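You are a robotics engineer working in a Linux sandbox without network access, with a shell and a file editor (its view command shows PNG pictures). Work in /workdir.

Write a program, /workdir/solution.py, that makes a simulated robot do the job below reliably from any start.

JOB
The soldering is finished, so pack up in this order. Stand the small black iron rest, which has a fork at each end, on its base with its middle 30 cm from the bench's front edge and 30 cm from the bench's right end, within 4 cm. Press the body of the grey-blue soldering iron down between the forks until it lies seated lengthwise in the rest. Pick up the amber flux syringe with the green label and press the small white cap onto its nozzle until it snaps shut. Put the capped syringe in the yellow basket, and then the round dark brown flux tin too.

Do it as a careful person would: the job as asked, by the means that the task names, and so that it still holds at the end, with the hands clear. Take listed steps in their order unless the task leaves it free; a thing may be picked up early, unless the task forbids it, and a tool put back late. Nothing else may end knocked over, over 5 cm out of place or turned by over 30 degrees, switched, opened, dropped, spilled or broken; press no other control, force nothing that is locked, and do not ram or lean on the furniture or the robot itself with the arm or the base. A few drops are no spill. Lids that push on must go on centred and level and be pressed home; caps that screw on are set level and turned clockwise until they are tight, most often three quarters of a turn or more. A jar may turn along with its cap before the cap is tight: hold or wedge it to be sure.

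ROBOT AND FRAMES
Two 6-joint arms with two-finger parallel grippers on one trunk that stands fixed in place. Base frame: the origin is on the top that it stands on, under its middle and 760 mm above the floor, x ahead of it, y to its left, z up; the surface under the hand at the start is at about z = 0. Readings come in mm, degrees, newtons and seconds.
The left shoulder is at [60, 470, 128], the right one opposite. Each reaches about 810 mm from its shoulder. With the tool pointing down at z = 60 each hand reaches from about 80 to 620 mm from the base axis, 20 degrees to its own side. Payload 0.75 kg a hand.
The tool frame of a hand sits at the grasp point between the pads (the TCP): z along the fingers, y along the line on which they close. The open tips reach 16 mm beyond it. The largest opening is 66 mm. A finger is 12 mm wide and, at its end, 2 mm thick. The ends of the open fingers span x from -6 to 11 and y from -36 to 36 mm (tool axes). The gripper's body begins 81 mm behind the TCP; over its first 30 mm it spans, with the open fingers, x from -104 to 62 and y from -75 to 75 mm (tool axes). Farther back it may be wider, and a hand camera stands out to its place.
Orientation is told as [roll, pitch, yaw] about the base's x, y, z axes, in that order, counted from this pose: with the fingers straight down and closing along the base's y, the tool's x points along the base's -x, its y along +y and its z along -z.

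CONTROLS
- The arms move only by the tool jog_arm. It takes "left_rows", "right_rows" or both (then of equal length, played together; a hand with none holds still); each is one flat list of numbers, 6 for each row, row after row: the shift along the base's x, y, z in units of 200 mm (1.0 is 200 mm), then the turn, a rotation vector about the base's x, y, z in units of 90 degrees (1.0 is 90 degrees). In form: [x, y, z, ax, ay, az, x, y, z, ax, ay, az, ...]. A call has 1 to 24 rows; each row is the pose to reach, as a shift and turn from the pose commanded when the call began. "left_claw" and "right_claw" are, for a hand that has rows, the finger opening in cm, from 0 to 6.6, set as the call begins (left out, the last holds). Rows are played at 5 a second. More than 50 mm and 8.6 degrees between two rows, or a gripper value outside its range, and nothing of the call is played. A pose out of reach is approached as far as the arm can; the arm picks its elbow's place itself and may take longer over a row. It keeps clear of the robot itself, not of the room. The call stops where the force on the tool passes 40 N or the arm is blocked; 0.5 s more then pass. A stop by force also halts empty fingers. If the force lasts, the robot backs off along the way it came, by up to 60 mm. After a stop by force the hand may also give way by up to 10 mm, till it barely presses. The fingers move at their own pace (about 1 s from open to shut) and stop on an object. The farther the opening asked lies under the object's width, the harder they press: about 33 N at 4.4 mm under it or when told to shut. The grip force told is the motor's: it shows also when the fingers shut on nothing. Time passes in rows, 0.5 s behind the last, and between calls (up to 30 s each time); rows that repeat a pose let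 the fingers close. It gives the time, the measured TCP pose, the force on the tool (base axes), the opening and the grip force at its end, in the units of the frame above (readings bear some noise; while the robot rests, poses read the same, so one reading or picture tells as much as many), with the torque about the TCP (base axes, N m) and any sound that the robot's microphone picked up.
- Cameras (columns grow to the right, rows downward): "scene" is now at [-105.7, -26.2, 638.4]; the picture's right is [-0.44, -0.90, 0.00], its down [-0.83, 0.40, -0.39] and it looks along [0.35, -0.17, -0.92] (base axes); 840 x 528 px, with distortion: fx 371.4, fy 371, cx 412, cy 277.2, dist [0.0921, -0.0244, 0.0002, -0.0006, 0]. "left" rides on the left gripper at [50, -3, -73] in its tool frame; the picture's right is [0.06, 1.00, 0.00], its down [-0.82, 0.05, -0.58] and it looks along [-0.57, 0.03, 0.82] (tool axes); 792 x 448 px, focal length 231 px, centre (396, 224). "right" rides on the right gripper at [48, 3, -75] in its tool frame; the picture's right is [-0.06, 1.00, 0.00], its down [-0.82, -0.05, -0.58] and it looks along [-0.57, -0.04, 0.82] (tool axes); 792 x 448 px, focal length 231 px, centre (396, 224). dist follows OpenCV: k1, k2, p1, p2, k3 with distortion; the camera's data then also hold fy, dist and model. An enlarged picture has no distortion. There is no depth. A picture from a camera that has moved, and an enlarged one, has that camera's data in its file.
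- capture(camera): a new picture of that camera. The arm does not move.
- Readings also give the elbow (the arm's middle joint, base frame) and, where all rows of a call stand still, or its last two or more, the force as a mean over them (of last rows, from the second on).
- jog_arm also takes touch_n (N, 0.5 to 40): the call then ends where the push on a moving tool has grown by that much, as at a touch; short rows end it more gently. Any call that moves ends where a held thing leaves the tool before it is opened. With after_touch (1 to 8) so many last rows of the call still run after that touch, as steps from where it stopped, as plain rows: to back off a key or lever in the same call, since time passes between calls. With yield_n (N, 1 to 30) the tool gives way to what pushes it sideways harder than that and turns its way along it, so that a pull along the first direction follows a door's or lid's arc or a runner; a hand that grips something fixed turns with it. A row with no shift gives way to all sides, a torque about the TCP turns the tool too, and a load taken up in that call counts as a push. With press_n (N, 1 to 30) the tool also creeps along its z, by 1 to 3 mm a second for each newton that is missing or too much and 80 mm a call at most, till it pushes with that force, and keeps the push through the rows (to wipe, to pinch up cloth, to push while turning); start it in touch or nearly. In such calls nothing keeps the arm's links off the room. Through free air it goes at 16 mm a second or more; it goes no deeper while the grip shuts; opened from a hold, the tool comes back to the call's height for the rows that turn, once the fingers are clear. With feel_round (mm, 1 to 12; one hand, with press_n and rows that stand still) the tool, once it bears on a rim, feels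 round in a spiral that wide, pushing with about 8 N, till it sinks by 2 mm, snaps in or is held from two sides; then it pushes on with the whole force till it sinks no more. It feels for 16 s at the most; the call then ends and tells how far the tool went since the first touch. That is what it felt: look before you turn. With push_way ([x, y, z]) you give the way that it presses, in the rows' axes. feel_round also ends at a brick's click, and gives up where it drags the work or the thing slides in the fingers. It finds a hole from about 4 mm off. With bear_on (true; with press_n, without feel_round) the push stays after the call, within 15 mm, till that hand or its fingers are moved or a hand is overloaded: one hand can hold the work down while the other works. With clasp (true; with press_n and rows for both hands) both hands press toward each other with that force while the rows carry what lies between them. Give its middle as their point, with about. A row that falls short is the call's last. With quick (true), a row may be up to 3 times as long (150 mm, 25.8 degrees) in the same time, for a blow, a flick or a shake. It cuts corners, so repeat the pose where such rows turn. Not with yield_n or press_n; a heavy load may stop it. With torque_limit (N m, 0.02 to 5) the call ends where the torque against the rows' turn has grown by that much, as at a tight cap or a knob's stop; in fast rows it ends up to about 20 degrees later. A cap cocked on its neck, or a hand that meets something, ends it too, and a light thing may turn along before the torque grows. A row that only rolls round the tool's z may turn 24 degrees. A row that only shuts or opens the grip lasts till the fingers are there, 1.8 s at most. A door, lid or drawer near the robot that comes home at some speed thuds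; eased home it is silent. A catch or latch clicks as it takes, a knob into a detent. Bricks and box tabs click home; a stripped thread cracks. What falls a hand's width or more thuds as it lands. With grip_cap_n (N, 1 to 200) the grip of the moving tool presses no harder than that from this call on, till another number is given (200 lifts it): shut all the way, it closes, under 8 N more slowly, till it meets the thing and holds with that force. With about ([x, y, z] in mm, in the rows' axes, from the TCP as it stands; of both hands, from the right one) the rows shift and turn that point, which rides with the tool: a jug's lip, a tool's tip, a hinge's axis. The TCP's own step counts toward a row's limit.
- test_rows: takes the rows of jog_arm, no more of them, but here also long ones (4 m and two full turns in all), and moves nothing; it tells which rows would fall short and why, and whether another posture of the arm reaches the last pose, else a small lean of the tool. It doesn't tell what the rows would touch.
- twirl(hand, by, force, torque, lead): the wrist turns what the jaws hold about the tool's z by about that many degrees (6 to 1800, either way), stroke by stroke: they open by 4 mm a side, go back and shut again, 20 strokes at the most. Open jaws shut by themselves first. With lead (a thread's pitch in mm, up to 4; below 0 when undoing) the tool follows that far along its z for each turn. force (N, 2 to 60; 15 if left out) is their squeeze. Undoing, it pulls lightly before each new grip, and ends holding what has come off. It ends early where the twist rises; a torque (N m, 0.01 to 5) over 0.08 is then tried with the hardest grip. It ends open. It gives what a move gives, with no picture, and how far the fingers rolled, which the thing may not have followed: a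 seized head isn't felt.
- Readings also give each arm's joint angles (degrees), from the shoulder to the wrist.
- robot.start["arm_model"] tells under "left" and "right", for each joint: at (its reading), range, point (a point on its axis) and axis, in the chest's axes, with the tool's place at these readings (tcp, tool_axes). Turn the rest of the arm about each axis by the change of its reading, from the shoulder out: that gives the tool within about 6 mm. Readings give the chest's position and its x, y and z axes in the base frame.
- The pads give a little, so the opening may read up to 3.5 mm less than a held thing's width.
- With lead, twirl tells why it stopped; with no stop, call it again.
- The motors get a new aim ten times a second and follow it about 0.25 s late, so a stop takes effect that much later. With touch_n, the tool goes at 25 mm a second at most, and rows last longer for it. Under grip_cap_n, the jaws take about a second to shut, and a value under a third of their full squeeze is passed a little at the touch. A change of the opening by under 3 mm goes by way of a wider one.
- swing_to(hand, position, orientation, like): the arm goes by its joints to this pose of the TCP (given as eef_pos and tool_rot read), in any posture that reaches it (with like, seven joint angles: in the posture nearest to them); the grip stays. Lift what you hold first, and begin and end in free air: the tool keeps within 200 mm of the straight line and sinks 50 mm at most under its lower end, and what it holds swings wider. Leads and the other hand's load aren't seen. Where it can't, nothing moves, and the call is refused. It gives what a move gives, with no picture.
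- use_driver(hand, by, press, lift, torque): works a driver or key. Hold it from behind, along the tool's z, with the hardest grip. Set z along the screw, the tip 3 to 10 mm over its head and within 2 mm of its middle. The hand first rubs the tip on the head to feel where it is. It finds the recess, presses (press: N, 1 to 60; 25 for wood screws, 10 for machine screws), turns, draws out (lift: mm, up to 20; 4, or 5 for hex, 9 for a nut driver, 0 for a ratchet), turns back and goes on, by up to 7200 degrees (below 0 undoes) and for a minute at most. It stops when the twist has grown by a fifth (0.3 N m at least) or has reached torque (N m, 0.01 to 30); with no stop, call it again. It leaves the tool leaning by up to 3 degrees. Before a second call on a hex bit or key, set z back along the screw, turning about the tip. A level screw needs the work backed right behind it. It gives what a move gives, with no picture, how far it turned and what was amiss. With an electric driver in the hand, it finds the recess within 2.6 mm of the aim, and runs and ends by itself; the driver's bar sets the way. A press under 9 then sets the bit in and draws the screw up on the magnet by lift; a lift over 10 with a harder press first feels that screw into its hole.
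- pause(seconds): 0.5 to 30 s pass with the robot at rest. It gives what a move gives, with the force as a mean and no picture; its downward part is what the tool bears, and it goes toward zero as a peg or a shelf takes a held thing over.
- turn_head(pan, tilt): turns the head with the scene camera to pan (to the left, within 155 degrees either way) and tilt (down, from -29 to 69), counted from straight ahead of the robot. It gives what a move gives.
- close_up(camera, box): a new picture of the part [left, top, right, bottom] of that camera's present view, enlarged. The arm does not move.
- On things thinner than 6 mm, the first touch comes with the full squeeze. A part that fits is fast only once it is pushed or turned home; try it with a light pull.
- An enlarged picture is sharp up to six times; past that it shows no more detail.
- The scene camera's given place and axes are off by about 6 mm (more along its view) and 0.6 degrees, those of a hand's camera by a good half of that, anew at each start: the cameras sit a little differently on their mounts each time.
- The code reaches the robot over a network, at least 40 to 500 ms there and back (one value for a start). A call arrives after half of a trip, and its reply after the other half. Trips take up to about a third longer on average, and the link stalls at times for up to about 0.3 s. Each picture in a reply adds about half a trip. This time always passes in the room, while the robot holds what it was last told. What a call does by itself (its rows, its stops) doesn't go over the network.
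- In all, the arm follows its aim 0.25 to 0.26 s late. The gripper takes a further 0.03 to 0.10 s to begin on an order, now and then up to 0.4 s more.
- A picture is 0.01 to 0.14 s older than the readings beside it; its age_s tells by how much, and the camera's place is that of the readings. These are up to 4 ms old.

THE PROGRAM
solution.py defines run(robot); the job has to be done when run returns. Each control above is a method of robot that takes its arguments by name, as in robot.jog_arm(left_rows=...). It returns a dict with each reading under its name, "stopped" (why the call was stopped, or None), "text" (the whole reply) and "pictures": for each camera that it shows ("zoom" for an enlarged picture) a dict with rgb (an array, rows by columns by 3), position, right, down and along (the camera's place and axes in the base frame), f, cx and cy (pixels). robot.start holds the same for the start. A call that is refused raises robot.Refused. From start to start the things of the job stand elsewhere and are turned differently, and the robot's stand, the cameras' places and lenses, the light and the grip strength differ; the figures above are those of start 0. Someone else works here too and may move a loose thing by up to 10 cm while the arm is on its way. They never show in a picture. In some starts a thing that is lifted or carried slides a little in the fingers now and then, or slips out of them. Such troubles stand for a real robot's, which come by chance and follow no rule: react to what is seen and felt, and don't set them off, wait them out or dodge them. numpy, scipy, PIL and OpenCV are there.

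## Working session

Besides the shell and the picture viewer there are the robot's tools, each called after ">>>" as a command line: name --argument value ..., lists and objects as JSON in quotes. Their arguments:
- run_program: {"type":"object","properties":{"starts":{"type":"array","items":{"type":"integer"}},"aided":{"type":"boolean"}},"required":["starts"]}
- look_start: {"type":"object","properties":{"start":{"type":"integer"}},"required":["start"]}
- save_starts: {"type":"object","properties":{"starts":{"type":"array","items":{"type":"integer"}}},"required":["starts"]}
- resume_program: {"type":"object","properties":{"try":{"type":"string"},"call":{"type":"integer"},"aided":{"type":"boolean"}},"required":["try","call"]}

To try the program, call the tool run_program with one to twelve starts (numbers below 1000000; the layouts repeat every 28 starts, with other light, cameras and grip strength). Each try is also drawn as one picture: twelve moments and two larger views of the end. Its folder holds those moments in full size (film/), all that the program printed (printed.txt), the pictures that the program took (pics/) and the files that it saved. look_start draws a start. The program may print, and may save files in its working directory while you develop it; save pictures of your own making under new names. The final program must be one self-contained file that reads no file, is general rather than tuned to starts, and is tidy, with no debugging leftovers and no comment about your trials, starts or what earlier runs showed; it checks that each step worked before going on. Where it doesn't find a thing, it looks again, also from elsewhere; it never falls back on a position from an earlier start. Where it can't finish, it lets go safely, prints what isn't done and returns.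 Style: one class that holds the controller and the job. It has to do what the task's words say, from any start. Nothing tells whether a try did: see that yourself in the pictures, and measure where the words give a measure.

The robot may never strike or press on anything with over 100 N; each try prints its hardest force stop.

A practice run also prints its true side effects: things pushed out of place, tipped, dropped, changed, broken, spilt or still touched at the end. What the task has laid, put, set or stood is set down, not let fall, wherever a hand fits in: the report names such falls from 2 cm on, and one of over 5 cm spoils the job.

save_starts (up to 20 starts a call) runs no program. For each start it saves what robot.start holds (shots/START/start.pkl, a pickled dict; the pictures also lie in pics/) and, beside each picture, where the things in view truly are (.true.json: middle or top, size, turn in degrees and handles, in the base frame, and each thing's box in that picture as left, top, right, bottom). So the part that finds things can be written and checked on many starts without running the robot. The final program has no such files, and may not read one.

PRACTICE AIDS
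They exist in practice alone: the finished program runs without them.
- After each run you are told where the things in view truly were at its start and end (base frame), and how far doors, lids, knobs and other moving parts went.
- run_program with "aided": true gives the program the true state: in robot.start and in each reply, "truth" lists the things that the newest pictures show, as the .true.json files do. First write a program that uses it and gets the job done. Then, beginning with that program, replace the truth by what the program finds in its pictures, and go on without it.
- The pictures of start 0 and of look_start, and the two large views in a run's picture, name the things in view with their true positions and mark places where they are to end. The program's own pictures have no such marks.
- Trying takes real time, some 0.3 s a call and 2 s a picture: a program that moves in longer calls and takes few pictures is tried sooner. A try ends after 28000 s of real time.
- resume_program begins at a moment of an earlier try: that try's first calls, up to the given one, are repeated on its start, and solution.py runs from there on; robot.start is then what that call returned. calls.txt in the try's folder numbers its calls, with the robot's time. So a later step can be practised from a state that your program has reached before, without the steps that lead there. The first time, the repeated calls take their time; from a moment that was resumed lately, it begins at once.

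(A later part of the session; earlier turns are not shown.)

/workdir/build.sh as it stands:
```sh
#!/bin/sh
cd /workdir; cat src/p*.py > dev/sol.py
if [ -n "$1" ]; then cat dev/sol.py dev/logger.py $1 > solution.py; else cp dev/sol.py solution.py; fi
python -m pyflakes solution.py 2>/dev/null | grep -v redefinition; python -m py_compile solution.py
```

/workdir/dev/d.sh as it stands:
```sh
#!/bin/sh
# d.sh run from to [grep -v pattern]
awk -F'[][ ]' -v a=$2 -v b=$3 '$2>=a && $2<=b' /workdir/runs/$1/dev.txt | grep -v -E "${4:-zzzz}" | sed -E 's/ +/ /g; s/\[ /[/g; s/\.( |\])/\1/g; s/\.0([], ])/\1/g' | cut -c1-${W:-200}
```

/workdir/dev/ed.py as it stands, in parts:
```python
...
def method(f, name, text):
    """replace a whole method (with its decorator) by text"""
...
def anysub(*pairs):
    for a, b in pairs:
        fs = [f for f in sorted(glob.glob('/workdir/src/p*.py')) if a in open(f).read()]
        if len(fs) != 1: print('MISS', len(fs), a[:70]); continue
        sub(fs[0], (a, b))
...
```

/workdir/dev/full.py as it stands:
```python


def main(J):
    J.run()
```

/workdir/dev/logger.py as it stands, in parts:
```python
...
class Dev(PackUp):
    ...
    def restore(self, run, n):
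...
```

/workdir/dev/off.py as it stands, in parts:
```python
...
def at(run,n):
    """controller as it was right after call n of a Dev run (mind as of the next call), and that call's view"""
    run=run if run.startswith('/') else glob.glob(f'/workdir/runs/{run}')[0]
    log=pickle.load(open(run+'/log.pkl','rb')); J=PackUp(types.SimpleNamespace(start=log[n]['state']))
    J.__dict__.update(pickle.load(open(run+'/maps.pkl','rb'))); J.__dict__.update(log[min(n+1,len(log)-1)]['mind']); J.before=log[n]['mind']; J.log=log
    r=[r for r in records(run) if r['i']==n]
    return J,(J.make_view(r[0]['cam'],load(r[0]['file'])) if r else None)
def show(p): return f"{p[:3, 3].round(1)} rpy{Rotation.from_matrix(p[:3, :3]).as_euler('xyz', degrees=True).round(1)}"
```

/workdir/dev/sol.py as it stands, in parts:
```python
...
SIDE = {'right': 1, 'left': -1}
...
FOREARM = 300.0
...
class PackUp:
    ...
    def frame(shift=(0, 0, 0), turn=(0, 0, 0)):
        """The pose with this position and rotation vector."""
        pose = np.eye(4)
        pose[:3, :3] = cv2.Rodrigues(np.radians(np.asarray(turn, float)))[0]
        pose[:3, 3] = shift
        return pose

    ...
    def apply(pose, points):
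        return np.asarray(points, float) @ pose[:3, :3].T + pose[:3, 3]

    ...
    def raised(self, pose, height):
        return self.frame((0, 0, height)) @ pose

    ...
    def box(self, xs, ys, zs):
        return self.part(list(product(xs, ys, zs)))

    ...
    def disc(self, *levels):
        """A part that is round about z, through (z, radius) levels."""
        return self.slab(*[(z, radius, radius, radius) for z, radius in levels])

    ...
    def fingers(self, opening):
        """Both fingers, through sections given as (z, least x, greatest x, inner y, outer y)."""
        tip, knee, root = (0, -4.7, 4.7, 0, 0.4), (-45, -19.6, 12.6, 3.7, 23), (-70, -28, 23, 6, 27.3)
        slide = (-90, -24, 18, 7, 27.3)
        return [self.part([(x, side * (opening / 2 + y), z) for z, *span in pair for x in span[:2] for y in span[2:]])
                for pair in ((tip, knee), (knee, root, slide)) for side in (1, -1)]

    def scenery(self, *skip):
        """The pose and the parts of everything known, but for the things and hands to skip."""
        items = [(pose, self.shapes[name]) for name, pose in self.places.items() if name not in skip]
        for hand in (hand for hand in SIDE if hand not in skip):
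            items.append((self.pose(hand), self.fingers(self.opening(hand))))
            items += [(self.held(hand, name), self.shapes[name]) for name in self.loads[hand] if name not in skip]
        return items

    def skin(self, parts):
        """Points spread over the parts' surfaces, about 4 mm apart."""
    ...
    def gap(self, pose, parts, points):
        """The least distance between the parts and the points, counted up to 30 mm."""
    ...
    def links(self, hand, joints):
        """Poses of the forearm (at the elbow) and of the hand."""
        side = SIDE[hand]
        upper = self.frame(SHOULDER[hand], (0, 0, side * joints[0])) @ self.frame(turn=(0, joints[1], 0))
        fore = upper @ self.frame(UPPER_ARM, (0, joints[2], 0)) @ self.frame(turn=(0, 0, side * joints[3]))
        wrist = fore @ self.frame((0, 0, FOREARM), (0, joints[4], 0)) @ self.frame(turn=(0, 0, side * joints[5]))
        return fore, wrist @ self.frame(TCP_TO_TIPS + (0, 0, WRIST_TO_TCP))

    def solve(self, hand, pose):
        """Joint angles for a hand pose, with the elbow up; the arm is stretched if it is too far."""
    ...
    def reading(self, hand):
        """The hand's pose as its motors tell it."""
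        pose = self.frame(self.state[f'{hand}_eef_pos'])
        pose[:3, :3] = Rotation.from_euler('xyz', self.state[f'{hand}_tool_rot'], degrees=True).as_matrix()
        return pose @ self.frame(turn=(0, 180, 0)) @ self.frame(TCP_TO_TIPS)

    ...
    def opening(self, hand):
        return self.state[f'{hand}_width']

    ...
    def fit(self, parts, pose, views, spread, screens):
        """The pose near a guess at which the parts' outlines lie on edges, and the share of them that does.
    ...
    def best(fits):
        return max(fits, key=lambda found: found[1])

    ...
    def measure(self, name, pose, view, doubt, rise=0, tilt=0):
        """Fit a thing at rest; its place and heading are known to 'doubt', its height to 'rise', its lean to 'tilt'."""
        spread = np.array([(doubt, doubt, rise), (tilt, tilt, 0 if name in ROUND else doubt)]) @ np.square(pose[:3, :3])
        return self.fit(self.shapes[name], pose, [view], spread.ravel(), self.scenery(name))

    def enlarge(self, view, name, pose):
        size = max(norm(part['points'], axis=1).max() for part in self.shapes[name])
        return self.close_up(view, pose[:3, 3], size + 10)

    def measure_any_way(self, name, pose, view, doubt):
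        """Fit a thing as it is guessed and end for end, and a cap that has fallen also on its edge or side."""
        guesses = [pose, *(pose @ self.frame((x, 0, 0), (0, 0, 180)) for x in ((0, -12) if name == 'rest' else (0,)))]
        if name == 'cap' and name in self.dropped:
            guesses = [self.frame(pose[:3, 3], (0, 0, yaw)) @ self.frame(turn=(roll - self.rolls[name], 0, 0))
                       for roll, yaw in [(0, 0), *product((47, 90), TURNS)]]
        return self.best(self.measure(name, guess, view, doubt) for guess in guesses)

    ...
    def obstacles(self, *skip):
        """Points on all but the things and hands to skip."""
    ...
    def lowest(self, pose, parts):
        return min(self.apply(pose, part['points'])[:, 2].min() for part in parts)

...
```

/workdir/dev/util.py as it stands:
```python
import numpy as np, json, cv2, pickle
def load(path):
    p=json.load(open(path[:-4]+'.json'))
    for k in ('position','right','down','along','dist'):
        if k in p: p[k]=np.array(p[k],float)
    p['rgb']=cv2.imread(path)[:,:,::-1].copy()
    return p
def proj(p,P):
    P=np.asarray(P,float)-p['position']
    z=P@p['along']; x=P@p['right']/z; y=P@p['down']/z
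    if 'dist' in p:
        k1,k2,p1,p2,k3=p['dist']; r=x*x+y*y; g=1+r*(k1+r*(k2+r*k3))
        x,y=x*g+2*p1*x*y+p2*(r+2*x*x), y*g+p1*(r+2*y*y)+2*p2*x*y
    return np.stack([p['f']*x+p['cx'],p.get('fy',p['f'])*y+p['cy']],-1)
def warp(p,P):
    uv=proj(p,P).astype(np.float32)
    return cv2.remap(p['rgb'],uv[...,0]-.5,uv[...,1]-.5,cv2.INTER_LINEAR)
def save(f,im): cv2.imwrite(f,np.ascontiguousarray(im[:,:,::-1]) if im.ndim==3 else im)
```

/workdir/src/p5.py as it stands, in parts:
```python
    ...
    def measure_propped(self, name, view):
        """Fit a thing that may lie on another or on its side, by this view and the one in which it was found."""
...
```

View /workdir/pics/a.jpg

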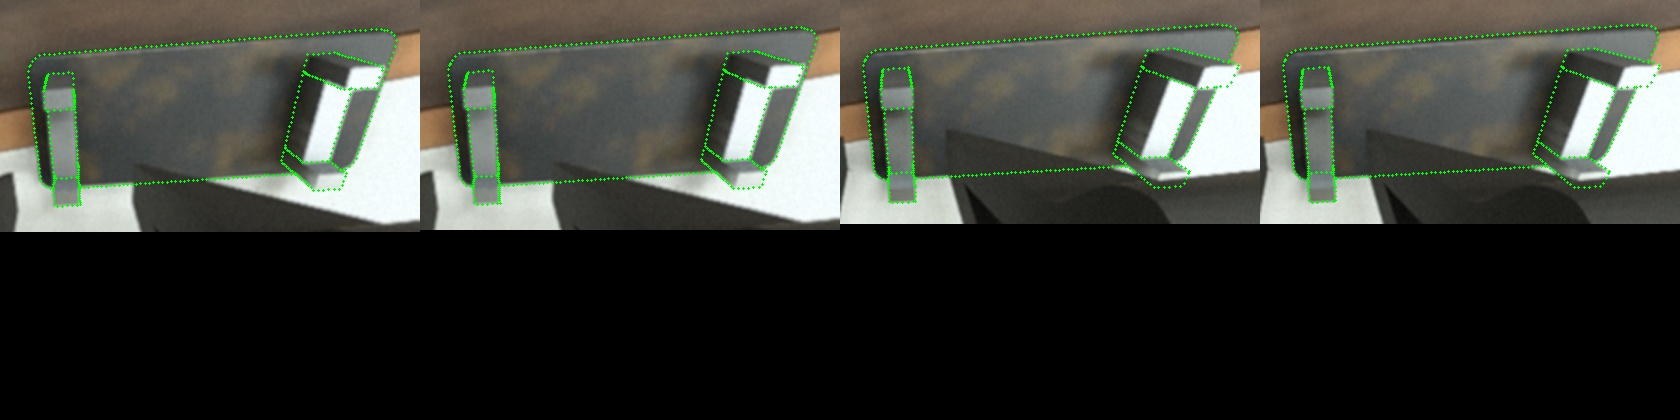

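```bash
cd /workdir && cp -r src old/src_k && cat > dev/x.py <<'E'
from ed import *
anysub(("self.disc((4, 26.2), (5, 26.2))","self.disc((4, 25.6), (5, 25.6))"))
method('src/p5.py','measure_propped','''
    def measure_fallen(self, name, view):
        """Fit a thing that may lie on its side, or on another thing; the view in which it was found helps with that."""
        pose, sighting = self.places[name], self.sightings.pop(name)
        if name == 'cap':
            return self.measure_any_way(name, pose, self.enlarge(view, name, pose), 3)
        if self.gap(pose, self.shapes[name], self.obstacles(name, *SIDE)) > 3:
            turned = pose @ self.frame(turn=(90, 0, 0))
            return self.measure(name, self.raised(turned, -self.lowest(turned, self.shapes[name])), view, 3)
        ray = (sighting['pose'] - pose)[:3, 3]
        rolls = {'iron': (0, 30, -30, 60, -60, 90), 'syringe': (0, 90)}.get(name, (0, 15, -15))
        guesses = [self.frame(ray * height / ray[2]) @ pose @ self.frame(turn=(0, pitch, 0))
                   @ self.frame(turn=(roll, 0, 0))
                   for height, pitch, roll in product((2, 10, 18, 26), (0, 10, -10), rolls)]
        for spread in ((3, 3, 3, 8, 4, 4), (2, 2, 2, 4, 2, 2)):
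            fits = [self.fit(self.shapes[name], guess, [sighting, view], spread, self.scenery(*self.places))
                    for guess in guesses]
            guesses = [pose for pose, _ in sorted(fits, key=lambda found: -found[1])[:5]]
        pose, quality = self.fit(self.shapes[name], guesses[0], [view], np.ones(6), self.scenery(name))
        return pose, quality * (self.lowest(pose, self.shapes[name]) > -4)
''')
anysub(("""            propped, better = self.measure_propped(name, view)
            pose, quality = self.best([(pose, quality), (propped, better""","""            fallen, better = self.measure_fallen(name, view)
            pose, quality = self.best([(pose, quality), (fallen, better"""))
E
python dev/x.py; ./build.sh dev/full.py; grep -n "out of reach" runs/02[3-9]*/dev.txt runs/03*/dev.txt | sed -E 's/approached as far as the arm can//; s/jog_arm TEXT//' | cut -c1-200; W=170 dev/d.sh 034_start117 286 470 'fit (spot|confirm)|slide right|cap|claw|fit load'
```

```text
runs/023_start5/dev.txt:103:[135 t255]  ["left hand out of reach, : row 4 (row 4: the arm would meet the robot's body; short by 7.0 mm and 0.0 degrees)"] None
runs/023_start5/dev.txt:105:[136 t256]  ["left hand out of reach, : row 2 (row 2: the arm would meet the robot's body; short by 5.0 mm and 0.0 degrees)"] None
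runs/023_start5/dev.txt:107:[137 t257]  ["left hand out of reach, : row 2 (row 2: the arm would meet the robot's body; short by 6.0 mm and 0.0 degrees)"] None
runs/023_start5/dev.txt:109:[138 t258]  ["left hand out of reach, : row 2 (row 2: the arm would meet the robot's body; short by 5.0 mm and 0.0 degrees)"] None
runs/024_start35/dev.txt:150:[204 t360]  ['right hand out of reach, : row 7 (row 7: joint 6 at its end (1 is at the shoulder); short by 5.0 mm and 5.0 degrees)'] None
runs/024_start35/dev.txt:152:[205 t361]  ['right hand out of reach, : row 2 (row 2: joint 6 at its end (1 is at the shoulder); short by 5.0 mm and 2.0 degrees)'] None
runs/024_start35/dev.txt:154:[206 t362]  ['right hand out of reach, : row 2 (row 2: joint 6 at its end (1 is at the shoulder); short by 5.0 mm and 2.0 degrees)'] None
runs/024_start35/dev.txt:156:[207 t363]  ['right hand out of reach, : row 2 (row 2: joint 6 at its end (1 is at the shoulder); short by 5.0 mm and 2.0 degrees)'] None
runs/024_start35/dev.txt:159:[209 t365]  ['right hand out of reach, : row 2 (row 2: joint 6 at its end (1 is at the shoulder); short by 9.0 mm and 2.0 degrees)'] None
runs/025_start75/dev.txt:52:[75 t123]  ["right hand out of reach, : row 5 (row 5: the arm would meet the robot's body; short by 3.0 mm and 0.0 degrees)"] None
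runs/025_start79/dev.txt:112:[164 t376]  ['right hand out of reach, : row 3 (row 3: the arm would meet the other arm; short by 6.0 mm and 0.0 degrees)'] None
runs/025_start79/dev.txt:114:[165 t378]  ['right hand out of reach, : row 2 (row 2: the arm would meet the other arm; short by 6.0 mm and 0.0 degrees)'] None
runs/025_start79/dev.txt:116:[166 t379]  ['right hand out of reach, : row 2 (row 2: the arm would meet the other arm; short by 6.0 mm and 0.0 degrees)'] None
runs/025_start79/dev.txt:118:[167 t380]  ['right hand out of reach, : row 2 (row 2: the arm would meet the other arm; short by 5.0 mm and 0.0 degrees)'] None
runs/025_start79/dev.txt:121:[172 t386]  ['right hand out of reach, : row 1 (row 1: the arm would meet the other arm; short by 3.0 mm and 0.0 degrees)'] None
runs/025_start81/dev.txt:83:[125 t273]  ["right hand out of reach, : row 4, 5 (row 4: the arm would meet the robot's body; short by 0.0 mm and 0.0 degrees)", 'the right tool went since the first touch
runs/027_start28/dev.txt:261:[245 t471]  ["right hand out of reach, : row 6 (row 6: the arm would meet the robot's body; short by 0.0 mm and 0.0 degrees)", 'the right tool went since the first touch: 
runs/027_start28/dev.txt:268:[255 t500]  ["right hand out of reach, : row 6 (row 6: the arm would meet the robot's body; short by 0.0 mm and 0.0 degrees)", 'the right tool went since the first touch: 
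runs/027_start28/dev.txt:277:[267 t534]  ["right hand out of reach, : row 6 (row 6: the arm would meet the robot's body; short by 0.0 mm and 0.0 degrees)", 'the right tool went since the first touch: 
runs/027_start28/dev.txt:287:[280 t568]  ["right hand out of reach, : row 6 (row 6: the arm would meet the robot's body; short by 0.0 mm and 0.0 degrees)", 'the right tool went since the first touch: 
runs/027_start28/dev.txt:354:[385 t806]  ["right hand out of reach, : row 6 (row 6: the arm would meet the robot's body; short by 0.0 mm and 0.0 degrees)", 'the right tool went since the first touch: 
runs/027_start28/dev.txt:362:[396 t837]  ["right hand out of reach, : row 6 (row 6: the arm would meet the robot's body; short by 0.0 mm and 0.0 degrees)", 'the right tool went since the first touch: 
runs/027_start28/dev.txt:370:[407 t861]  ["right hand out of reach, : row 6 (row 6: the arm would meet the robot's body; short by 0.0 mm and 0.0 degrees)", 'the right tool went since the first touch: 
runs/027_start28/dev.txt:591:[745 t1613]  ["right hand out of reach, : row 6 (row 6: the arm would meet the robot's body; short by 0.0 mm and 0.0 degrees)", 'the right tool went since the first touch:
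runs/027_start36/dev.txt:493:[567 t1197]  ["right hand out of reach, : row 6 (row 6: the arm would meet the robot's body; short by 0.0 mm and 0.0 degrees)", 'the right tool went since the first touch:
runs/027_start36/dev.txt:502:[578 t1229]  ["right hand out of reach, : row 1, 2, 3, 4, 5, 6 (row 1: the arm would meet the robot's body; short by 0.0 mm and 0.0 degrees)", 'the right tool went since t
runs/027_start36/dev.txt:512:[590 t1262]  ["right hand out of reach, : row 1, 2, 3, 4, 5, 6 (row 1: the arm would meet the robot's body; short by 0.0 mm and 0.0 degrees)", 'the right tool went since t
runs/027_start36/dev.txt:521:[601 t1294]  ["right hand out of reach, : row 1, 2, 3, 6 (row 1: the arm would meet the robot's body; short by 0.0 mm and 0.0 degrees)", 'the right tool went since the fir
runs/027_start50/dev.txt:332:[355 t840]  ["left hand out of reach, : row 5 (row 5: the arm would meet the robot's body; short by 5.0 mm and 0.0 degrees)"] None
runs/027_start50/dev.txt:393:[442 t1101]  ["left hand out of reach, : row 1 (row 1: the arm would meet the robot's body; short by 5.0 mm and 0.0 degrees)"] None
runs/027_start50/dev.txt:395:[443 t1102]  ["left hand out of reach, : row 3 (row 3: the arm would meet the robot's body; short by 4.0 mm and 0.0 degrees)"] None
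runs/027_start50/dev.txt:683:[864 t2258]  ["right hand out of reach, : row 6 (row 6: the arm would meet the robot's body; short by 0.0 mm and 0.0 degrees)", 'the right tool went since the first touch:
runs/027_start50/dev.txt:692:[876 t2296]  ["right hand out of reach, : row 6 (row 6: the arm would meet the robot's body; short by 0.0 mm and 0.0 degrees)", 'the right tool went since the first touch:
runs/027_start50/dev.txt:752:[967 t2543]  ["right hand out of reach, : row 6 (row 6: the arm would meet the robot's body; short by 0.0 mm and 0.0 degrees)", 'the right tool went since the first touch:
runs/027_start50/dev.txt:760:[978 t2579]  ["right hand out of reach, : row 2, 4, 6 (row 2: the arm would meet the robot's body; short by 0.0 mm and 0.0 degrees)", 'the right tool went since the first 
runs/027_start50/dev.txt:767:[988 t2607]  ["right hand out of reach, : row 1, 2, 3, 4, 5, 6 (row 1: the arm would meet the robot's body; short by 0.0 mm and 0.0 degrees)"] None
runs/027_start50/dev.txt:775:[999 t2643]  ["right hand out of reach, : row 2, 3, 4, 5, 6 (row 2: the arm would meet the robot's body; short by 0.0 mm and 0.0 degrees)", 'the right tool went since the 
runs/028_start33/dev.txt:232:[328 t612]  ["left hand out of reach, : row 4 (row 4: the arm would meet the robot's body; short by 7.0 mm and 0.0 degrees)"] None
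runs/028_start33/dev.txt:234:[329 t613]  ["left hand out of reach, : row 3 (row 3: the arm would meet the robot's body; short by 3.0 mm and 0.0 degrees)"] None
runs/028_start33/dev.txt:236:[330 t614]  ["left hand out of reach, : row 2 (row 2: the arm would meet the robot's body; short by 3.0 mm and 0.0 degrees)"] None
runs/028_start33/dev.txt:238:[331 t616]  ["left hand out of reach, : row 3 (row 3: the arm would meet the robot's body; short by 4.0 mm and 0.0 degrees)"] None
runs/028_start48/dev.txt:257:[346 t667]  ["left hand out of reach, : row 1 (row 1: the arm can't take that pose from this posture; short by 0.0 mm and 4.0 degrees)"] None
runs/028_start50/dev.txt:197:[279 t647]  ["right hand out of reach, : row 6 (row 6: the arm would meet the robot's body; short by 0.0 mm and 0.0 degrees)", 'the right tool went since the first touch: 
runs/028_start50/dev.txt:205:[290 t683]  ["right hand out of reach, : row 6 (row 6: the arm would meet the robot's body; short by 0.0 mm and 0.0 degrees)", 'the right tool went since the first touch: 
runs/029_start89/dev.txt:222:[288 t531]  ["left hand out of reach, : row 4 (row 4: the arm would meet the robot's body; short by 4.0 mm and 0.0 degrees)"] None
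runs/029_start89/dev.txt:224:[289 t532]  ["left hand out of reach, : row 2 (row 2: the arm would meet the robot's body; short by 5.0 mm and 0.0 degrees)"] None
runs/029_start89/dev.txt:226:[290 t533]  ["left hand out of reach, : row 2 (row 2: the arm would meet the robot's body; short by 5.0 mm and 0.0 degrees)"] None
runs/029_start89/dev.txt:228:[291 t534]  ["left hand out of reach, : row 2 (row 2: the arm would meet the robot's body; short by 4.0 mm and 0.0 degrees)"] None
runs/031_start104/dev.txt:129:[190 t353]  ["left hand out of reach, : row 5 (row 5: the arm would meet the robot's body; short by 4.0 mm and 0.0 degrees)"] None
runs/031_start104/dev.txt:131:[191 t354]  ["left hand out of reach, : row 2 (row 2: the arm would meet the robot's body; short by 3.0 mm and 0.0 degrees)"] None
runs/031_start104/dev.txt:133:[192 t355]  ["left hand out of reach, : row 2 (row 2: the arm would meet the robot's body; short by 3.0 mm and 0.0 degrees)"] None
runs/031_start104/dev.txt:135:[193 t356]  ["left hand out of reach, : row 2 (row 2: the arm would meet the robot's body; short by 3.0 mm and 0.0 degrees)"] None
runs/031_start98/dev.txt:169:[229 t527]  ["left hand out of reach, : row 5 (row 5: the arm would meet the robot's body; short by 3.0 mm and 0.0 degrees)"] None
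runs/031_start98/dev.txt:171:[230 t528]  ["left hand out of reach, : row 1 (row 1: the arm would meet the robot's body; short by 3.0 mm and 0.0 degrees)"] None
runs/031_start98/dev.txt:172:[231 t530]  ["left hand out of reach, : row 1 (row 1: the arm would meet the robot's body; short by 15.0 mm and 1.0 degrees)"] None
runs/034_start117/dev.txt:122:[175 t390]  ["left hand out of reach, : row 3 (row 3: the arm would meet the robot's body; short by 9.0 mm and 0.0 degrees)"] None
runs/034_start117/dev.txt:215:[314 t742]  ["left hand out of reach, : row 3 (row 3: the arm would meet the robot's body; short by 7.0 mm and 0.0 degrees)"] None
[290 t663] travel right [-35.8 -169.4 70.5] rpy[180 0 54.7] q [108 -2 120 -0 62 -127] left [2 -1.3 0.5 1.3 -0.4 0.3]
[291 t663] fit place syringe83 q (31, 0.77, 0.8, 0.8) at [-36 -170 7] moved [-0.7 -0.7 -2 -0.2 0.1 0.4]
[294 t678] travel right [-84.3 -319.3 46.5] rpy[-180 0.2 -119.6] q [133 -19 143 -0 56 73] left [-2.3 0.9 0 1 0.8 -0.7]
[306 t706] travel right [-110 -345 25.7] rpy[-180 0 105] q [144 -16 145 -0 51 -141] left [1.7 -2 1.3 0 0.3 -0.5]
[310 t736] travel left [-23.8 -152.1 48.6] rpy[180 30.2 55.1] q [92 42 62 20 51 -42] left [-2.5 0.6 -0.5 -0.2 0.1 -0.4]
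[311 t736] fit place syringe83 q (0.74,) at [-37 -170 8] moved [-0.6 -0.4 0.7 0.2 -0.2 -0.1]
[312 t739] slide left [-3.1 0.2 -23.3] left [-0.7 0.4 0.1 0.1 0.3 0 ] F [0.2, -2.2, 5.6] 
[313 t739] fit place syringe83 q (0.75,) at [-37 -170 8] moved [0.5 0.4 0.5 0.1 -0.1 0.2]
[314 t742] jog_arm TEXT ["left hand out of reach, approached as far as the arm can: row 3 (row 3: the arm would meet the robot's body; short by 7 mm and 0 degrees)"] None
[314 t742] slide left [-0.2 0.8 -21.5] left [0.2 0.5 -15.5 0.3 0.2 0.3] F [0.9, -0.7, 6] 
[314 t742] TROUBLE the left hand is held up
[316 t746] slide left [0.3 0.2 30 ] left [0.6 0.5 1.8 -0.1 0.1 0.6] F [-1.3, -2, -9.1] 
[320 t761] travel left [230 360 178.2] rpy[180 0 147] q [33 -29 124 -0 85 -0] left [0.1 2 -2.4 0.6 -0 -0.4]
[321 t764] travel right [-85.6 -319.4 26.6] rpy[179.9 0.3 105.1] q [134 -16 145 0 51 -151] left [-0.1 0.3 0.3 0.2 -0.3 0.2]
[331 t790] travel right [230 -360 178.2] rpy[-180 0 -147] q [33 -29 124 0 85 -0] left [1.7 0.2 -0.2 1.3 -0.9 -0.2]
[348 t813] travel right [-36 -169.4 70.5] rpy[180 0 55.1] q [108 -2 120 -0 62 -127] left [0.5 -0.3 1.7 1.6 -0.3 0.2]
[349 t813] fit place syringe84 q (31, 0.78, 0.8, 0.8) at [-36 -170 7] moved [-0.4 -0.7 -2.1 -0.1 0.1 0 ]
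[351 t821] travel right [-36.5 -170.1 46.4] rpy[-179.9 0.1 55.1] q [108 0 123 0 57 -127] left [-1.2 0.5 -0.7 0.2 0.3 -0.2]
[352 t821] fit place syringe84 q (0.78,) at [-37 -170 7] moved [-0.1 0.1 -0.1 -0 0 0.2]
[354 t824] fit place syringe84 q (0.81,) at [-37 -170 7] moved [-0.1 -0.1 0.2 -0 0 -0.1]
[361 t842] travel right [-33.8 -169 28.4] rpy[-179.1 -0.6 39.9] q [108 2 125 -0 52 -112] left [-0.6 0 0.5 -0.1 0.2 -0.4]
[369 t858] fit place syringe84 q (0.77,) at [-34 -173 6] moved [1.2 0.1 0.3 -0.1 0.2 -0.7]
[371 t868] travel right [230 -360 178.2] rpy[-180 0 -147] q [33 -29 124 0 85 -0] left [0.7 -0.1 -0.7 1.1 -0.6 -0 ]
[373 t875] travel right [-84.8 -320.5 46.8] rpy[-179.8 -0.2 -120 ] q [133 -19 143 0 56 73] left [-2.2 3.1 2.8 0.4 1.1 0.4]
[388 t910] travel right [-110 -345 26] rpy[-180 0 105] q [144 -16 145 -0 51 -141] left [-1 1 0.5 0.3 0.4 -0.3]
[392 t923] travel left [-17.2 -158.9 48.6] rpy[179.9 30.5 39.1] q [89 48 50 26 64 -60] left [-1.4 -0.6 1.3 -0.4 0.1 -0 ]
[393 t923] fit place syringe84 q (0.73,) at [-35 -173 7] moved [-0.7 -0.6 0.8 0.1 -0.2 -0 ]
[394 t926] slide left [-2.3 -1 -21.5] left [0.6 -0.6 0.1 0.1 -0.2 0.1] F [-0.6, -4.2, 5.1] 
[395 t926] fit place syringe84 q (0.75,) at [-34 -173 8] moved [0.5 0.4 0.7 0.1 -0.1 0 ]
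[396 t930] slide left [1.2 -0.3 -22 ] left [0.3 0.4 -0.6 0.1 0.1 0.1] F [-0.2, -2.7, 5.3] 
[398 t934] jog_arm TEXT ['stopped in row 8 (left hand): the held thing left the tool; the commanded pose is now the measured one'] stopped in row 8 (left hand): the held 
[398 t934] TROUBLE the left arm was stopped in row 8 (left hand): the held thing left the tool; the commanded pose is now the measured one
[401 t941] slide left [-0.4 0.5 24.6] left [0.4 4.4 -13.7 1.4 0.1 0 ] F [-1.9, -0.5, -8.2] 
[404 t952] travel left [230 360 178.2] rpy[180 0 147] q [33 -29 124 -0 85 -0] left [0.2 -1 0 -0.8 -0.6 -0.2]
[405 t954] travel right [-85.4 -318.8 26.9] rpy[179.8 -0.2 105 ] q [135 -16 145 -0 51 -150] left [-1 0 0.3 0.1 0 -0 ]
[415 t981] travel right [230 -360 178.2] rpy[-180 0 -147] q [33 -29 124 0 85 -0] left [0.8 1.8 -0.6 1.5 -1 0.3]
[430 t1002] travel right [-32.6 -172.2 70.5] rpy[180 0 38.6] q [108 -2 121 -0 62 -111] left [0.3 -0.5 0.9 1.4 -0.6 0.5]
[431 t1002] fit place syringe86 q (31, 0.8, 0.81, 0.81) at [-33 -172 7] moved [-0.8 -0.2 -1.9 0.2 -0.1 0.1]
[434 t1017] travel right [-86 -320.3 47 ] rpy[179.8 -0.2 -119.9] q [133 -19 143 0 56 73] left [-1 -0 -0.2 1.1 1 -0.6]
[446 t1045] travel right [-110 -345 25.1] rpy[-180 0 105] q [144 -16 145 -0 50 -141] left [3.2 -0.4 1.3 0.5 -0.1 -0.1]
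[450 t1059] travel left [-16.3 -158.7 48.6] rpy[-179.9 29.8 38.7] q [89 49 49 26 65 -59] left [-0.6 -0.6 2.2 -0.3 0 0.1]
[451 t1059] fit place syringe86 q (0.74,) at [-34 -172 8] moved [-0.5 -0 0.6 0.1 -0.1 0 ]
[452 t1062] slide left [-1.3 -0.7 -20.8] left [1.3 -0.2 -1 -0.3 0.2 0.1] F [0.6, -0.7, 5.1] 
[453 t1062] fit place syringe86 q (0.75,) at [-34 -172 8] moved [0.5 0.1 0.5 0.1 -0.1 0.2]
[454 t1066] slide left [1.7 -0.1 -22.7] left [2.4 -0.6 0.6 -0.2 -0.1 0.2] F [0.4, 4.9, 5.3] 
[455 t1068] slide left [2.4 -0.6 0.6] left [2.5 -0.4 0.8 0.4 -0 -0 ] F [-1.9, -21.5, 2.2] 
[458 t1074] slide left [0 0 22] left [0.3 -0.6 -0.4 -0.2 0.2 0.7] F [-0.4, -2.2, -8.8] 
[464 t1099] travel left [-114.9 -171.9 85.2] rpy[-178.2 -59.2 -151.6] q [91 47 61 65 54 88] left [-0.4 -1.7 4.4 -0.5 -0.2 -0.1]
[466 t1103] slide left [0.6 -4 -9.9] left [-0.2 1.7 -3.1 0.6 0.1 0.1] F [1.5, 23, 2.1] 
[468 t1108] slide left [-0.2 1.7 -13.6] left [0.8 -1.7 -1.6 0 -0.1 0 ] F [1.6, 15.2, 5] 
```

```bash
cd /workdir && cat > dev/t93.py <<'E'
from off import *
for run,n,h in (('023_start5',138,'left'),('025_start75',75,'right'),('027_start50',355,'left'),('027_start50',443,'left'),('028_start33',331,'left'),('029_start89',291,'left'),('031_start104',193,'left'),('031_start98',230,'left'),('034_start117',175,'left'),('034_start117',314,'left'),('034_start117',255,'left'),('034_start117',455,'left'),('034_start117',468,'left')):
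    J,_=at(run,n); out=[]
    for P in (J.reading(h),J.pose(h)):
        q=J.solve(h,P); el,tip=J.links(h,q); mast=J.skin(J.shapes['robot'][:3]); 
        out.append([J.gap(el,J.shapes['forearm'],mast)]+[J.gap(tip,[w],mast) for w in J.shapes['wrist']]+[J.gap(tip,J.fingers(J.opening(h)),mast),J.lowest(tip,J.shapes['wrist'])])
    P=J.reading(h)
    print(run,n,show(P),'wrist',J.apply(P,(-3,0,-217)).round(),'d405',J.apply(P,(-100,0,-145)).round(),np.array(out).round().astype(int).tolist())
E
python dev/t93.py
```

```text
023_start5 138 [  -7.  -179.3    5.7] rpy[176.1  29.3  65.6] wrist [ 22. -79. 196.] d405 [ -23. -190.  181.] [[5, 30, 20, 30, 20, 30, 52], [15, 30, 21, 30, 28, 30, 58]]
025_start75 75 [ 228.  -230.3   22.2] rpy[177.8 -36.6  68. ] wrist [ 171. -349.  195.] d405 [ 160. -383.   79.] [[30, 30, 30, 30, 30, 30, 48], [30, 30, 30, 30, 30, 30, 49]]
027_start50 355 [  68.2 -154.1    9.4] rpy[-178.1   29.6  120.7] wrist [ 21. -61. 199.] d405 [  80. -165.  185.] [[9, 30, 14, 30, 21, 30, 56], [11, 30, 14, 30, 21, 30, 54]]
027_start50 443 [  99.1 -154.9   18.8] rpy[-175.6   35.3  137.3] wrist [ 20. -60. 197.] d405 [ 105. -145.  195.] [[4, 30, 17, 30, 21, 30, 55], [5, 30, 18, 30, 22, 30, 53]]
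028_start33 331 [  -7.9 -179.9    2.1] rpy[176.8  29.5  66.5] wrist [ 22. -80. 192.] d405 [ -22. -191.  177.] [[4, 30, 19, 30, 19, 30, 48], [14, 30, 21, 30, 27, 30, 55]]
029_start89 291 [  -8.1 -181.4    3.9] rpy[177.   30.2  66.1] wrist [ 25. -79. 193.] d405 [ -21. -191.  179.] [[5, 30, 20, 30, 20, 30, 49], [16, 30, 21, 30, 27, 30, 55]]
031_start104 193 [ 115.5 -133.8    7. ] rpy[-178.8   30.6  152.1] wrist [ 22. -79. 195.] d405 [ 128. -137.  183.] [[7, 30, 20, 30, 25, 30, 52], [12, 30, 21, 30, 30, 30, 55]]
031_start98 230 [ 112.6 -163.3   26. ] rpy[177.6  41.  128.1] wrist [ 19. -59. 192.] d405 [  96. -152.  201.] [[1, 30, 24, 30, 20, 30, 53], [7, 30, 23, 30, 23, 30, 48]]
034_start117 175 [ -11.5 -183.9   13. ] rpy[176.7  29.9  66.2] wrist [ 20. -82. 202.] d405 [ -25. -194.  188.] [[5, 30, 23, 30, 21, 30, 59], [14, 30, 25, 30, 27, 30, 65]]
034_start117 314 [ -29.5 -156.5   11.1] rpy[176.8  28.5  53.1] wrist [ 21. -69. 203.] d405 [ -47. -167.  186.] [[5, 30, 13, 30, 17, 30, 59], [14, 23, 14, 30, 16, 30, 66]]
034_start117 255 [ -28.2 -153.6   -4.9] rpy[177.2  28.5  52.2] wrist [ 25. -67. 187.] d405 [ -45. -164.  170.] [[5, 22, 10, 30, 11, 30, 43], [14, 20, 10, 30, 9, 26, 50]]
034_start117 455 [ -23.5 -161.7   -7.2] rpy[177.6  27.4  37.7] wrist [ 48. -95. 187.] d405 [ -45. -170.  167.] [[19, 12, 30, 30, 23, 28, 43], [29, 12, 30, 30, 24, 26, 49]]
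034_start117 468 [-122.9 -172.9   47.4] rpy[-178.   -53.1 -151.4] wrist [ 27. -82. 175.] d405 [ 29. -84.  54.] [[16, 29, 30, 13, 17, 30, 28], [29, 29, 30, 15, 19, 30, 37]]
```

```bash
cd /workdir && W=170 dev/d.sh 034_start115 66 135 'fit (spot|confirm)|claw'; grep -h -A3 -E "slide right \[.* -1[34]\.[0-9] *\] left" runs/034_start*/dev.txt | grep -E "slide right \[.* -1[34]\.[0-9] *\] left" | sed -E 's/ +/ /g' | head -40 | cut -c1-130
```

```text
[66 t116] fit load iron q (18, 0.81, 0.81, 0.77) at [29 -217 26] moved [-0.3 1.5 -0.4 -0 0.4 -0 ]
[75 t144] travel right [229.6 -212.6 52.4] rpy[-179.7 0.1 148.6] q [56 -1 123 -0 58 88] left [-0.6 0.2 -0.3 0.8 0.2 -0.7]
[76 t144] fit load iron q (18, 0.84, 0.85, 0.85) at [219 -206 58] moved [-2 1.2 0.9 -0.7 -0.3 -0 ]
[76 t144] fit place rest q (0.64,) at [240 -219 -5] moved [0.3 -0.4 -4.8 -0 -0.1 -1 ]
[77 t149] slide right [2.8 -2.2 -18.7] left [1.2 0.6 0.9 0.1 0 0.5] F [-0.7, 0.6, 6.4] 
[78 t151] slide right [1.2 0.6 0.9] left [-1 -0.4 0.5 0.3 -0.3 0 ] F [-3.2, -5.3, -1.9] 
[79 t153] slide right [-1 -0.4 0.5] left [-1.4 -0.2 0.4 0.5 0.2 0 ] F [7.2, 7.6, -3.6] 
[80 t155] slide right [-1.4 -0.2 0.4] left [-0.2 1.3 0.1 0.1 0.3 0 ] F [8.1, 11, -3.8] 
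[81 t155] fit load iron q (18, 0.82, 0.82, 0.82) at [221 -208 40] moved [-0.5 0.4 0.5 -0.7 0.2 -0.1]
[81 t155] fit place rest q (0.78,) at [240 -219 -0] moved [-0.3 0.1 4.6 0 0.1 1 ]
[82 t159] slide right [0.3 0.9 -0.8] left [1.4 1.3 -0.1 0.1 -0.3 0 ] F [5.2, 8.5, -4.1] 
[83 t161] slide right [1.4 1.3 -0.1] left [-0.2 -0.6 -0.3 -0.2 0.4 -0.4] F [-4.1, -7.8, 0.3] 
[84 t164] slide right [-0.2 -0.6 -14.3] left [-1.2 -2.6 -4.9 -0.8 0.5 -0.2] F [-3.3, -1.7, 15.1] 
[84 t164] TROUBLE the iron has not gone between the forks
[85 t166] slide right [-3.7 -0.8 27.9] left [0.1 0.1 4.9 0.4 -0.3 -0.1] F [1.5, 1.2, -10.5] 
[86 t168] slide left [0.1 -3.9 -0.8] left [0.5 1.8 0.6 -0.2 0 -0.2] F [-6.3, 5.2, -4.2] 
[89 t176] travel right [250.4 -151.6 27.7] rpy[179.2 -0.8 148.6] q [58 11 112 1 56 89] left [0.7 0.9 0.6 -0.3 0.1 0.1]
[90 t176] fit load iron q (18, 0.81, 0.83, 0.82) at [240 -145 31] moved [0 0.3 -2 -3.4 -6.6 -0.3]
[91 t179] slide right [-0.2 0.8 -12.9] left [0.6 -1.6 0.7 0 0.1 0.2] F [-6.9, -9.2, 1] 
[92 t182] slide right [0.6 -1.6 -8.3] left [-0.7 -0.2 1 -0.1 0.2 0.3] F [0.9, 2, 4.9] 
[96 t190] slide right [0 0 45] left [-1.4 -0.9 -1.5 -0 -0 -0.2] F [-0.4, 0.8, -8.5] 
[97 t190] fit place iron q (0.83,) at [241 -147 6] moved [0.4 -0.3 0.1 -0.1 -0.1 0.1]
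[98 t194] travel right [230 -360 178.2] rpy[-180 0 -147] q [33 -29 124 0 85 -0] left [1.3 1 1 0.3 -1.5 0.1]
[116 t212] travel right [249.2 -151.8 47.5] rpy[179.8 14.8 -31.3] q [51 11 110 17 62 -106] left [-1.1 0.1 -1.5 -0.1 -1.2 0.3]
[117 t212] fit place iron q (0.79,) at [239 -146 6] moved [-2.8 1.2 -0.4 0.2 0.4 -0.1]
[118 t215] slide right [-5.9 1.6 -24.1] left [-0.9 -0.2 -0.1 0.1 -0.4 -0.4] F [1.8, 1, 5.9] 
[119 t215] fit place iron q (0.78,) at [239 -146 6] moved [0.1 0.2 0.3 0.2 0.3 0.3]
[120 t218] slide right [-0.8 -0.3 -22 ] left [1.7 0.3 1.7 -0 -0.1 -0 ] F [2.5, 1.8, 4.8] 
[121 t220] slide right [1.7 0.3 1.7] left [0.9 0.1 0.7 0.2 0 -0.3] F [-2.9, -3, -2] 
[123 t224] slide right [0 0 22] left [-0.5 -0.4 -0.9 0 -0.1 -0.3] F [1.2, 2, -9.1] 
[124 t224] fit load iron q (18, 0.82, 0.82, 0.82) at [240 -147 30] moved [0.9 -1.6 0.5 0.5 0.2 -0.4]
[127 t230] travel right [229.4 -210.6 52 ] rpy[179.6 14.2 -31.1] q [48 1 122 16 61 -109] left [-0.4 0.6 0.4 -0 0.1 0.2]
[128 t230] fit load iron q (18, 0.84, 0.85, 0.84) at [223 -207 56] moved [-0.4 0.3 -0.4 0.6 -0.1 0.1]
[128 t230] fit place rest q (0.7,) at [240 -218 -3] moved [-0.3 0.2 -2.7 0.1 -0.2 0 ]
[129 t234] slide right [-0.6 0.6 -14 ] left [2.2 -0.6 -1.7 -0.1 -0 0 ] F [1.1, 0.9, 5.9] 
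[130 t236] slide right [2.2 -0.6 -1.7] left [-1.5 -2.3 0.2 0 -0.1 -0 ] F [-6.9, -7, 1.6] 
[131 t238] slide right [-1.5 -2.3 0.2] left [-1.1 -0.6 2.2 0 0 -0 ] F [9, 10.4, -5.1] 
[132 t239] slide right [-1.1 -0.6 2.2] left [-0.6 -0 0 -0.2 0.2 -0.1] F [8.1, 8.2, -5.3] 
[133 t239] fit load iron q (18, 0.82, 0.83, 0.82) at [223 -207 42] moved [-0 -0.2 0.2 0.1 -0.2 0.1]
[133 t239] fit place rest q (0.66,) at [240 -218 -1] moved [-0.1 -0.1 1.4 -0.1 -0.2 -0 ]
[134 t243] slide right [-0.7 0.1 -3.8] left [0.7 0.3 -1.2 -0.1 0.2 -0 ] F [-0.7, -0.8, 3.3] 
[135 t245] slide right [0.7 0.3 -1.2] left [0.5 -0.4 0.1 -0 -0 -0.1] F [-7.3, -7.1, -0.5] 
[84 t165] slide right [ -0.8 1. -14.2] left [-0.3 0.4 -1.3 -0.2 0.3 -0.2] F [2.3, 1.5, 5.2] 
[140 t264] slide right [ 2.3 -0.6 -13.3] left [ 0.1 0.1 1.4 -0.1 0.1 0.2] F [8.2, 10.1, -1.1] 
[149 t282] slide right [ -0.6 -0.4 -14.1] left [ 0.3 0.3 -0.7 0. 0. 0.2] F [1.1, 0.0, 6.4] 
[69 t130] slide right [ 0.5 0.1 -13.7] left [-0.4 1.3 -0.5 -0.1 -0.1 -0.2] F [1.6, -0.1, 5.4] 
[78 t149] slide right [ 0.4 -0.6 -13.5] left [-0.9 0.9 -1.5 -0.3 0.1 -0.1] F [0.2, 1.4, 9.5] 
[70 t123] slide right [ 1.7 -1.7 -13.2] left [-1.3 1.9 0. 0.3 0.1 -0.3] F [0.3, 0.0, 5.6] 
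[74 t141] slide right [ -0. -0. -13.4] left [ 1. -0.6 -0.6 0. -0.1 0.1] F [1.8, 1.5, 5.9] 
[50 t87] slide right [ 0.7 0.6 -14.3] left [-1.1 0.9 -2. 0. 0.3 -0.2] F [2.7, 0.6, 5.8] 
[71 t134] slide right [ 1.7 -2.1 -13.5] left [-0.2 0.2 -1. -0.1 0.1 -0.2] F [-2.2, 2.4, 5.0] 
[99 t194] slide right [ -0.6 0.2 -13.3] left [ 1.2 -1. -1. -0.4 -0.1 0.1] F [-0.2, 2.0, 10.1] 
[84 t164] slide right [ -0.2 -0.6 -14.3] left [-1.2 -2.6 -4.9 -0.8 0.5 -0.2] F [-3.3, -1.7, 15.1] 
[136 t247] slide right [ 0.5 -0.4 -13.9] left [ 0.6 0.6 -1. -0.1 0. 0.1] F [1.3, -0.5, 11.1] 
[76 t122] slide right [ -0.7 0.4 -13.9] left [-0.2 -0.9 -3.1 -0.4 0.1 0.1] F [2.4, 1.2, 13.5] 
[74 t153] slide right [ -1.3 -2.1 -13.3] left [-1.9 0.6 -0.2 -0.1 0.1 0.1] F [1.0, 0.6, 5.2] 
[126 t280] slide right [ 0.1 0.8 -13.5] left [ 0.3 -1.1 -0.9 -0.2 0.1 0.6] F [2.9, -2.5, 8.9] 
[146 t321] slide right [ 0.9 -1.6 -14.9] left [-1.9 -0.4 -1. -0.4 0.1 0.1] F [-2.2, 10.7, -1.2] 
[267 t616] slide right [ 0.7 -0.3 -14.1] left [-1.1 1.1 -0.6 0.2 0.1 0.3] F [-0.8, -0.1, 6.4] 
[407 t957] slide right [ -1.3 -0.4 -13.5] left [ 0.5 -0.2 -0.7 0.1 -0.2 0.2] F [-2.2, 2.0, 6.7] 
[71 t133] slide right [ 0.2 -4.5 -14.4] left [-0.4 0.2 -0.9 0.2 -0. 0.5] F [-7.4, -8.2, -1.1] 
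[77 t146] slide right [ 0.3 0.1 -13.3] left [ 1. -0.1 -0.6 -0.1 0.2 0.1] F [1.9, 2.2, 5.1] 
[79 t168] slide right [ 0.5 0.1 -13.8] left [ 0.4 0.4 -1. -0.3 0.1 -0.1] F [0.5, 2.6, 5.8] 
[52 t90] slide right [ -0.8 0.6 -14.8] left [-0.4 0.8 -0.2 0. 0.2 0.1] F [1.7, 0.0, 5.8] 
[73 t137] slide right [ -0.5 -1.4 -14.4] left [-0.5 1.3 1.2 -0.2 -0. -0.2] F [2.2, -1.6, 3.3] 
[73 t134] slide right [ 1.4 0.4 -13.8] left [ 0.7 0.5 1.2 -0. -0.2 0.4] F [1.5, 0.5, 5.2] 
[79 t147] slide right [ -0.2 -0.1 -14.5] left [-0.5 0.5 -1.8 -0.1 0.3 -0.1] F [1.5, -2.0, 9.7] 
[101 t190] slide right [ 0.6 1.4 -13.7] left [-1.4 -0.2 0.8 0.2 0.1 -0.3] F [-0.9, 2.1, 5.9] 
```

```bash
cd /workdir && python - <<'E'
import pickle
log=pickle.load(open('runs/034_start123/log.pkl','rb'))
calls=[l.split() for l in open('runs/034_start123/calls.txt')]
print(calls[:2])
for i,c in enumerate(calls):
    if not c[0].isdigit(): continue
    n=int(c[0])
    if log[n]['name']!=c[3]: print(calls[i-3:i+2],[l['name'] for l in log[n-3:n+2]]); break
E
sed -n '/def look_round/,/^$/p;/def close_up/,/^$/p' src/p2.py; cat dev/drop2.py
```

```text
[['1', '2.4', 's', 'turn_head'], ['2', '2.6', 's', 'capture']]
[['149', '305.9', 's', 'jog_arm'], ['150', '307.2', 's', 'jog_arm'], ['151', '307.4', 's', 'capture'], ['152', '308.1', 's', 'test_rows'], ['153', '310.0', 's', 'jog_arm']] ['jog_arm', 'jog_arm', 'capture', 'jog_arm', 'jog_arm']
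    def close_up(self, view, point, radius):
        """An enlarged picture of the ball round a point, by the camera that has just taken the view."""
        middle = self.project(view, point)
        half = max(radius * view['focal'][0] / self.apply(inv(view['pose']), point)[2], view['rgb'].shape[0] / 12)
        size = view['rgb'].shape[1::-1]
        middle = np.clip(middle, 0, size)
        box = np.clip([middle - half, middle + half], 0, size).round().astype(int).ravel().tolist()
        return self.make_view(view['camera'], self.call('close_up', camera=view['camera'], box=box)['pictures']['zoom'])

    def look_round(self, pan, tilt):
        if norm(np.subtract(self.state['head pan, tilt'], (pan, tilt))) > 1:
            self.call('turn_head', pan=pan, tilt=tilt)
        return self.capture('scene')



def main(J):
    seed = int(abs(sum(J.state['right_eef_pos'])) * 10)
    rng = np.random.default_rng(seed)
    follow, left = J.follow, {'cap': 2, 'syringe': 1, 'capped': 1, 'tin': 2}

    def dropping(hand, poses):
        for name in J.loads[hand]:
            key = 'capped' if name == 'syringe' and J.capped else name
            k = rng.integers(1, len(poses) + 1)
            low = J.lowest(poses[k - 1] @ J.loads[hand][name], J.shapes[name])
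            if left.get(key) and low > 15 and rng.random() < {'cap': 0.5, 'capped': 0.4}.get(key, 0.3):
                left[key] -= 1
                follow(hand, poses[:k])
                J.say('DROP', key, round(low), show(J.held(hand, name)))
                J.set_claw(hand, J.opening(hand) + 6)
                J.set_claw(hand, 0)
        follow(hand, poses)

    J.follow = dropping
    J.run()
```

```bash
cd /workdir && cat > dev/x.py <<'E'
from ed import *
anysub(("self.box((-22, 22), (-38, 38), (0, FOREARM + 20))","self.box((-22, 22), (-46, 46), (0, FOREARM + 20))"))
E
python dev/x.py; cat > dev/e23.py <<'E'


def main(J):
    J.restore('034_start123', 203)
    J.run()
E
./build.sh dev/e23.py
```

```text
(no output)
```

>>> resume_program --try "034_start123" --call 204

```text
start 123: the program ran to its end; ended at 692 s after 101 calls; force stops 0; side effects: none; picture: runs/035_start123/film.png
truly, at the start (base frame, mm): soldering iron rest middle [207.0, -134.0, 14.0], turned -77.0 degrees; cordless soldering iron middle [-69.0, -308.0, 9.0], turned -62.0 degrees; iron rest top [208.0, -140.0, 18.0], turned -77.0 degrees; flux syringe middle [21.0, -166.0, 9.0], turned -81.0 degrees; yellow basket middle [175.0, 120.0, 47.0], turned -90.0 degrees; yellow precision screwdriver middle [371.0, 465.0, 10.0], turned -156.0 degrees; green precision screwdriver middle [375.0, 421.0, 10.0], turned -6.0 degrees; power bank button middle [264.0, -395.0, 19.0], slid to -0.0 (shut 0.0, open 2.0); silver SIM tray middle [412.0, 437.0, 3.0], turned -134.0 degrees; black SIM tray middle [361.0, 480.0, 3.0], turned 118.0 degrees; blue repair mat middle [399.0, 473.0, 5.0], turned -90.0 degrees; volume key middle [417.0, 508.0, 3.0], turned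 86.0 degrees; shield plate middle [426.0, 422.0, 3.0], turned 107.0 degrees; key flex strip middle [437.0, 423.0, 4.0], turned -17.0 degrees; small steel clip middle [419.0, 407.0, 4.0], turned 133.0 degrees; black sensor piece middle [410.0, 398.0, 3.0], turned 36.0 degrees
truly, at the end (base frame, mm): soldering iron rest middle [141.0, -218.0, 14.0], turned -77.0 degrees; repair bench top [194.0, 117.0, 0.0], turned -90.0 degrees; cordless soldering iron middle [143.0, -228.0, 27.0], turned -77.0 degrees; iron rest top [143.0, -224.0, 18.0], turned -77.0 degrees; flux syringe middle [168.0, 153.0, 37.0], turned 172.0 degrees; yellow basket middle [173.0, 120.0, 47.0], turned -89.0 degrees; burnt flux tin middle [176.0, 183.0, 8.0], turned -46.0 degrees; power bank button middle [264.0, -395.0, 19.0], slid to -0.0 (shut 0.0, open 2.0); long tweezers middle [192.0, 196.0, 98.0], turned -91.0 degrees; charging board middle [180.0, -370.0, 3.0], turned -90.0 degrees; red opened phone middle [160.0, 300.0, 4.0], turned 0.0 degrees; charger power button middle [327.0, -282.0, 25.0], slid to -0.0 (shut 0.0, open 2.0); yellow tester screwdriver middle [308.0, 471.0, 9.0], turned 40.0 degrees; wireless power bank middle [345.0, -370.0, 9.0], turned -90.0 degrees; green precision screwdriver middle [375.0, 421.0, 10.0], turned -6.0 degrees; dark grey phone middle [370.0, 334.0, 9.0], turned 13.0 degrees
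truly, parts that move: power bank button slides from 0 (shut) to 2 (open) mm: -0 at the start, -0 to -0 on the way, -0 at the end; charger power button slides from 0 (shut) to 2 (open) mm: -0 at the start, -0 to -0 on the way, -0 at the end; soldering iron power button slides from 0 (shut) to 2 (open) mm: -0 at the start, -0 to -0 on the way, -0 at the end; hot plate dial turns from -50 (shut) to 50 (open) degrees: -50 at the start, -50 to -50 on the way, -50 at the end; charger lid turns from 0 (shut) to 105 (open) degrees: -0 at the start, -0 to -0 on the way, -0 at the end; hot plate power button slides from 0 (shut) to 2 (open) mm: -0 at the start, -0 to -0 on the way, -0 at the end; left phone screw turns from 0 (shut) to 1080 (open) degrees: 1080 at the start, 1080 to 1080 on the way, 1080 at the end
```

```bash
cd /workdir && sed -e "s/{'cap': 2, 'syringe': 1, 'capped': 1, 'tin': 2}/{'cap': int(rng.random() < 0.3), 'syringe': 1, 'capped': 1, 'tin': 2, 'iron': 1, 'rest': 1}/; s/and low > 15 and/and 15 < low < 50 and/" dev/drop2.py > dev/drop4.py && ./build.sh dev/drop4.py
```

```text
(no output)
```

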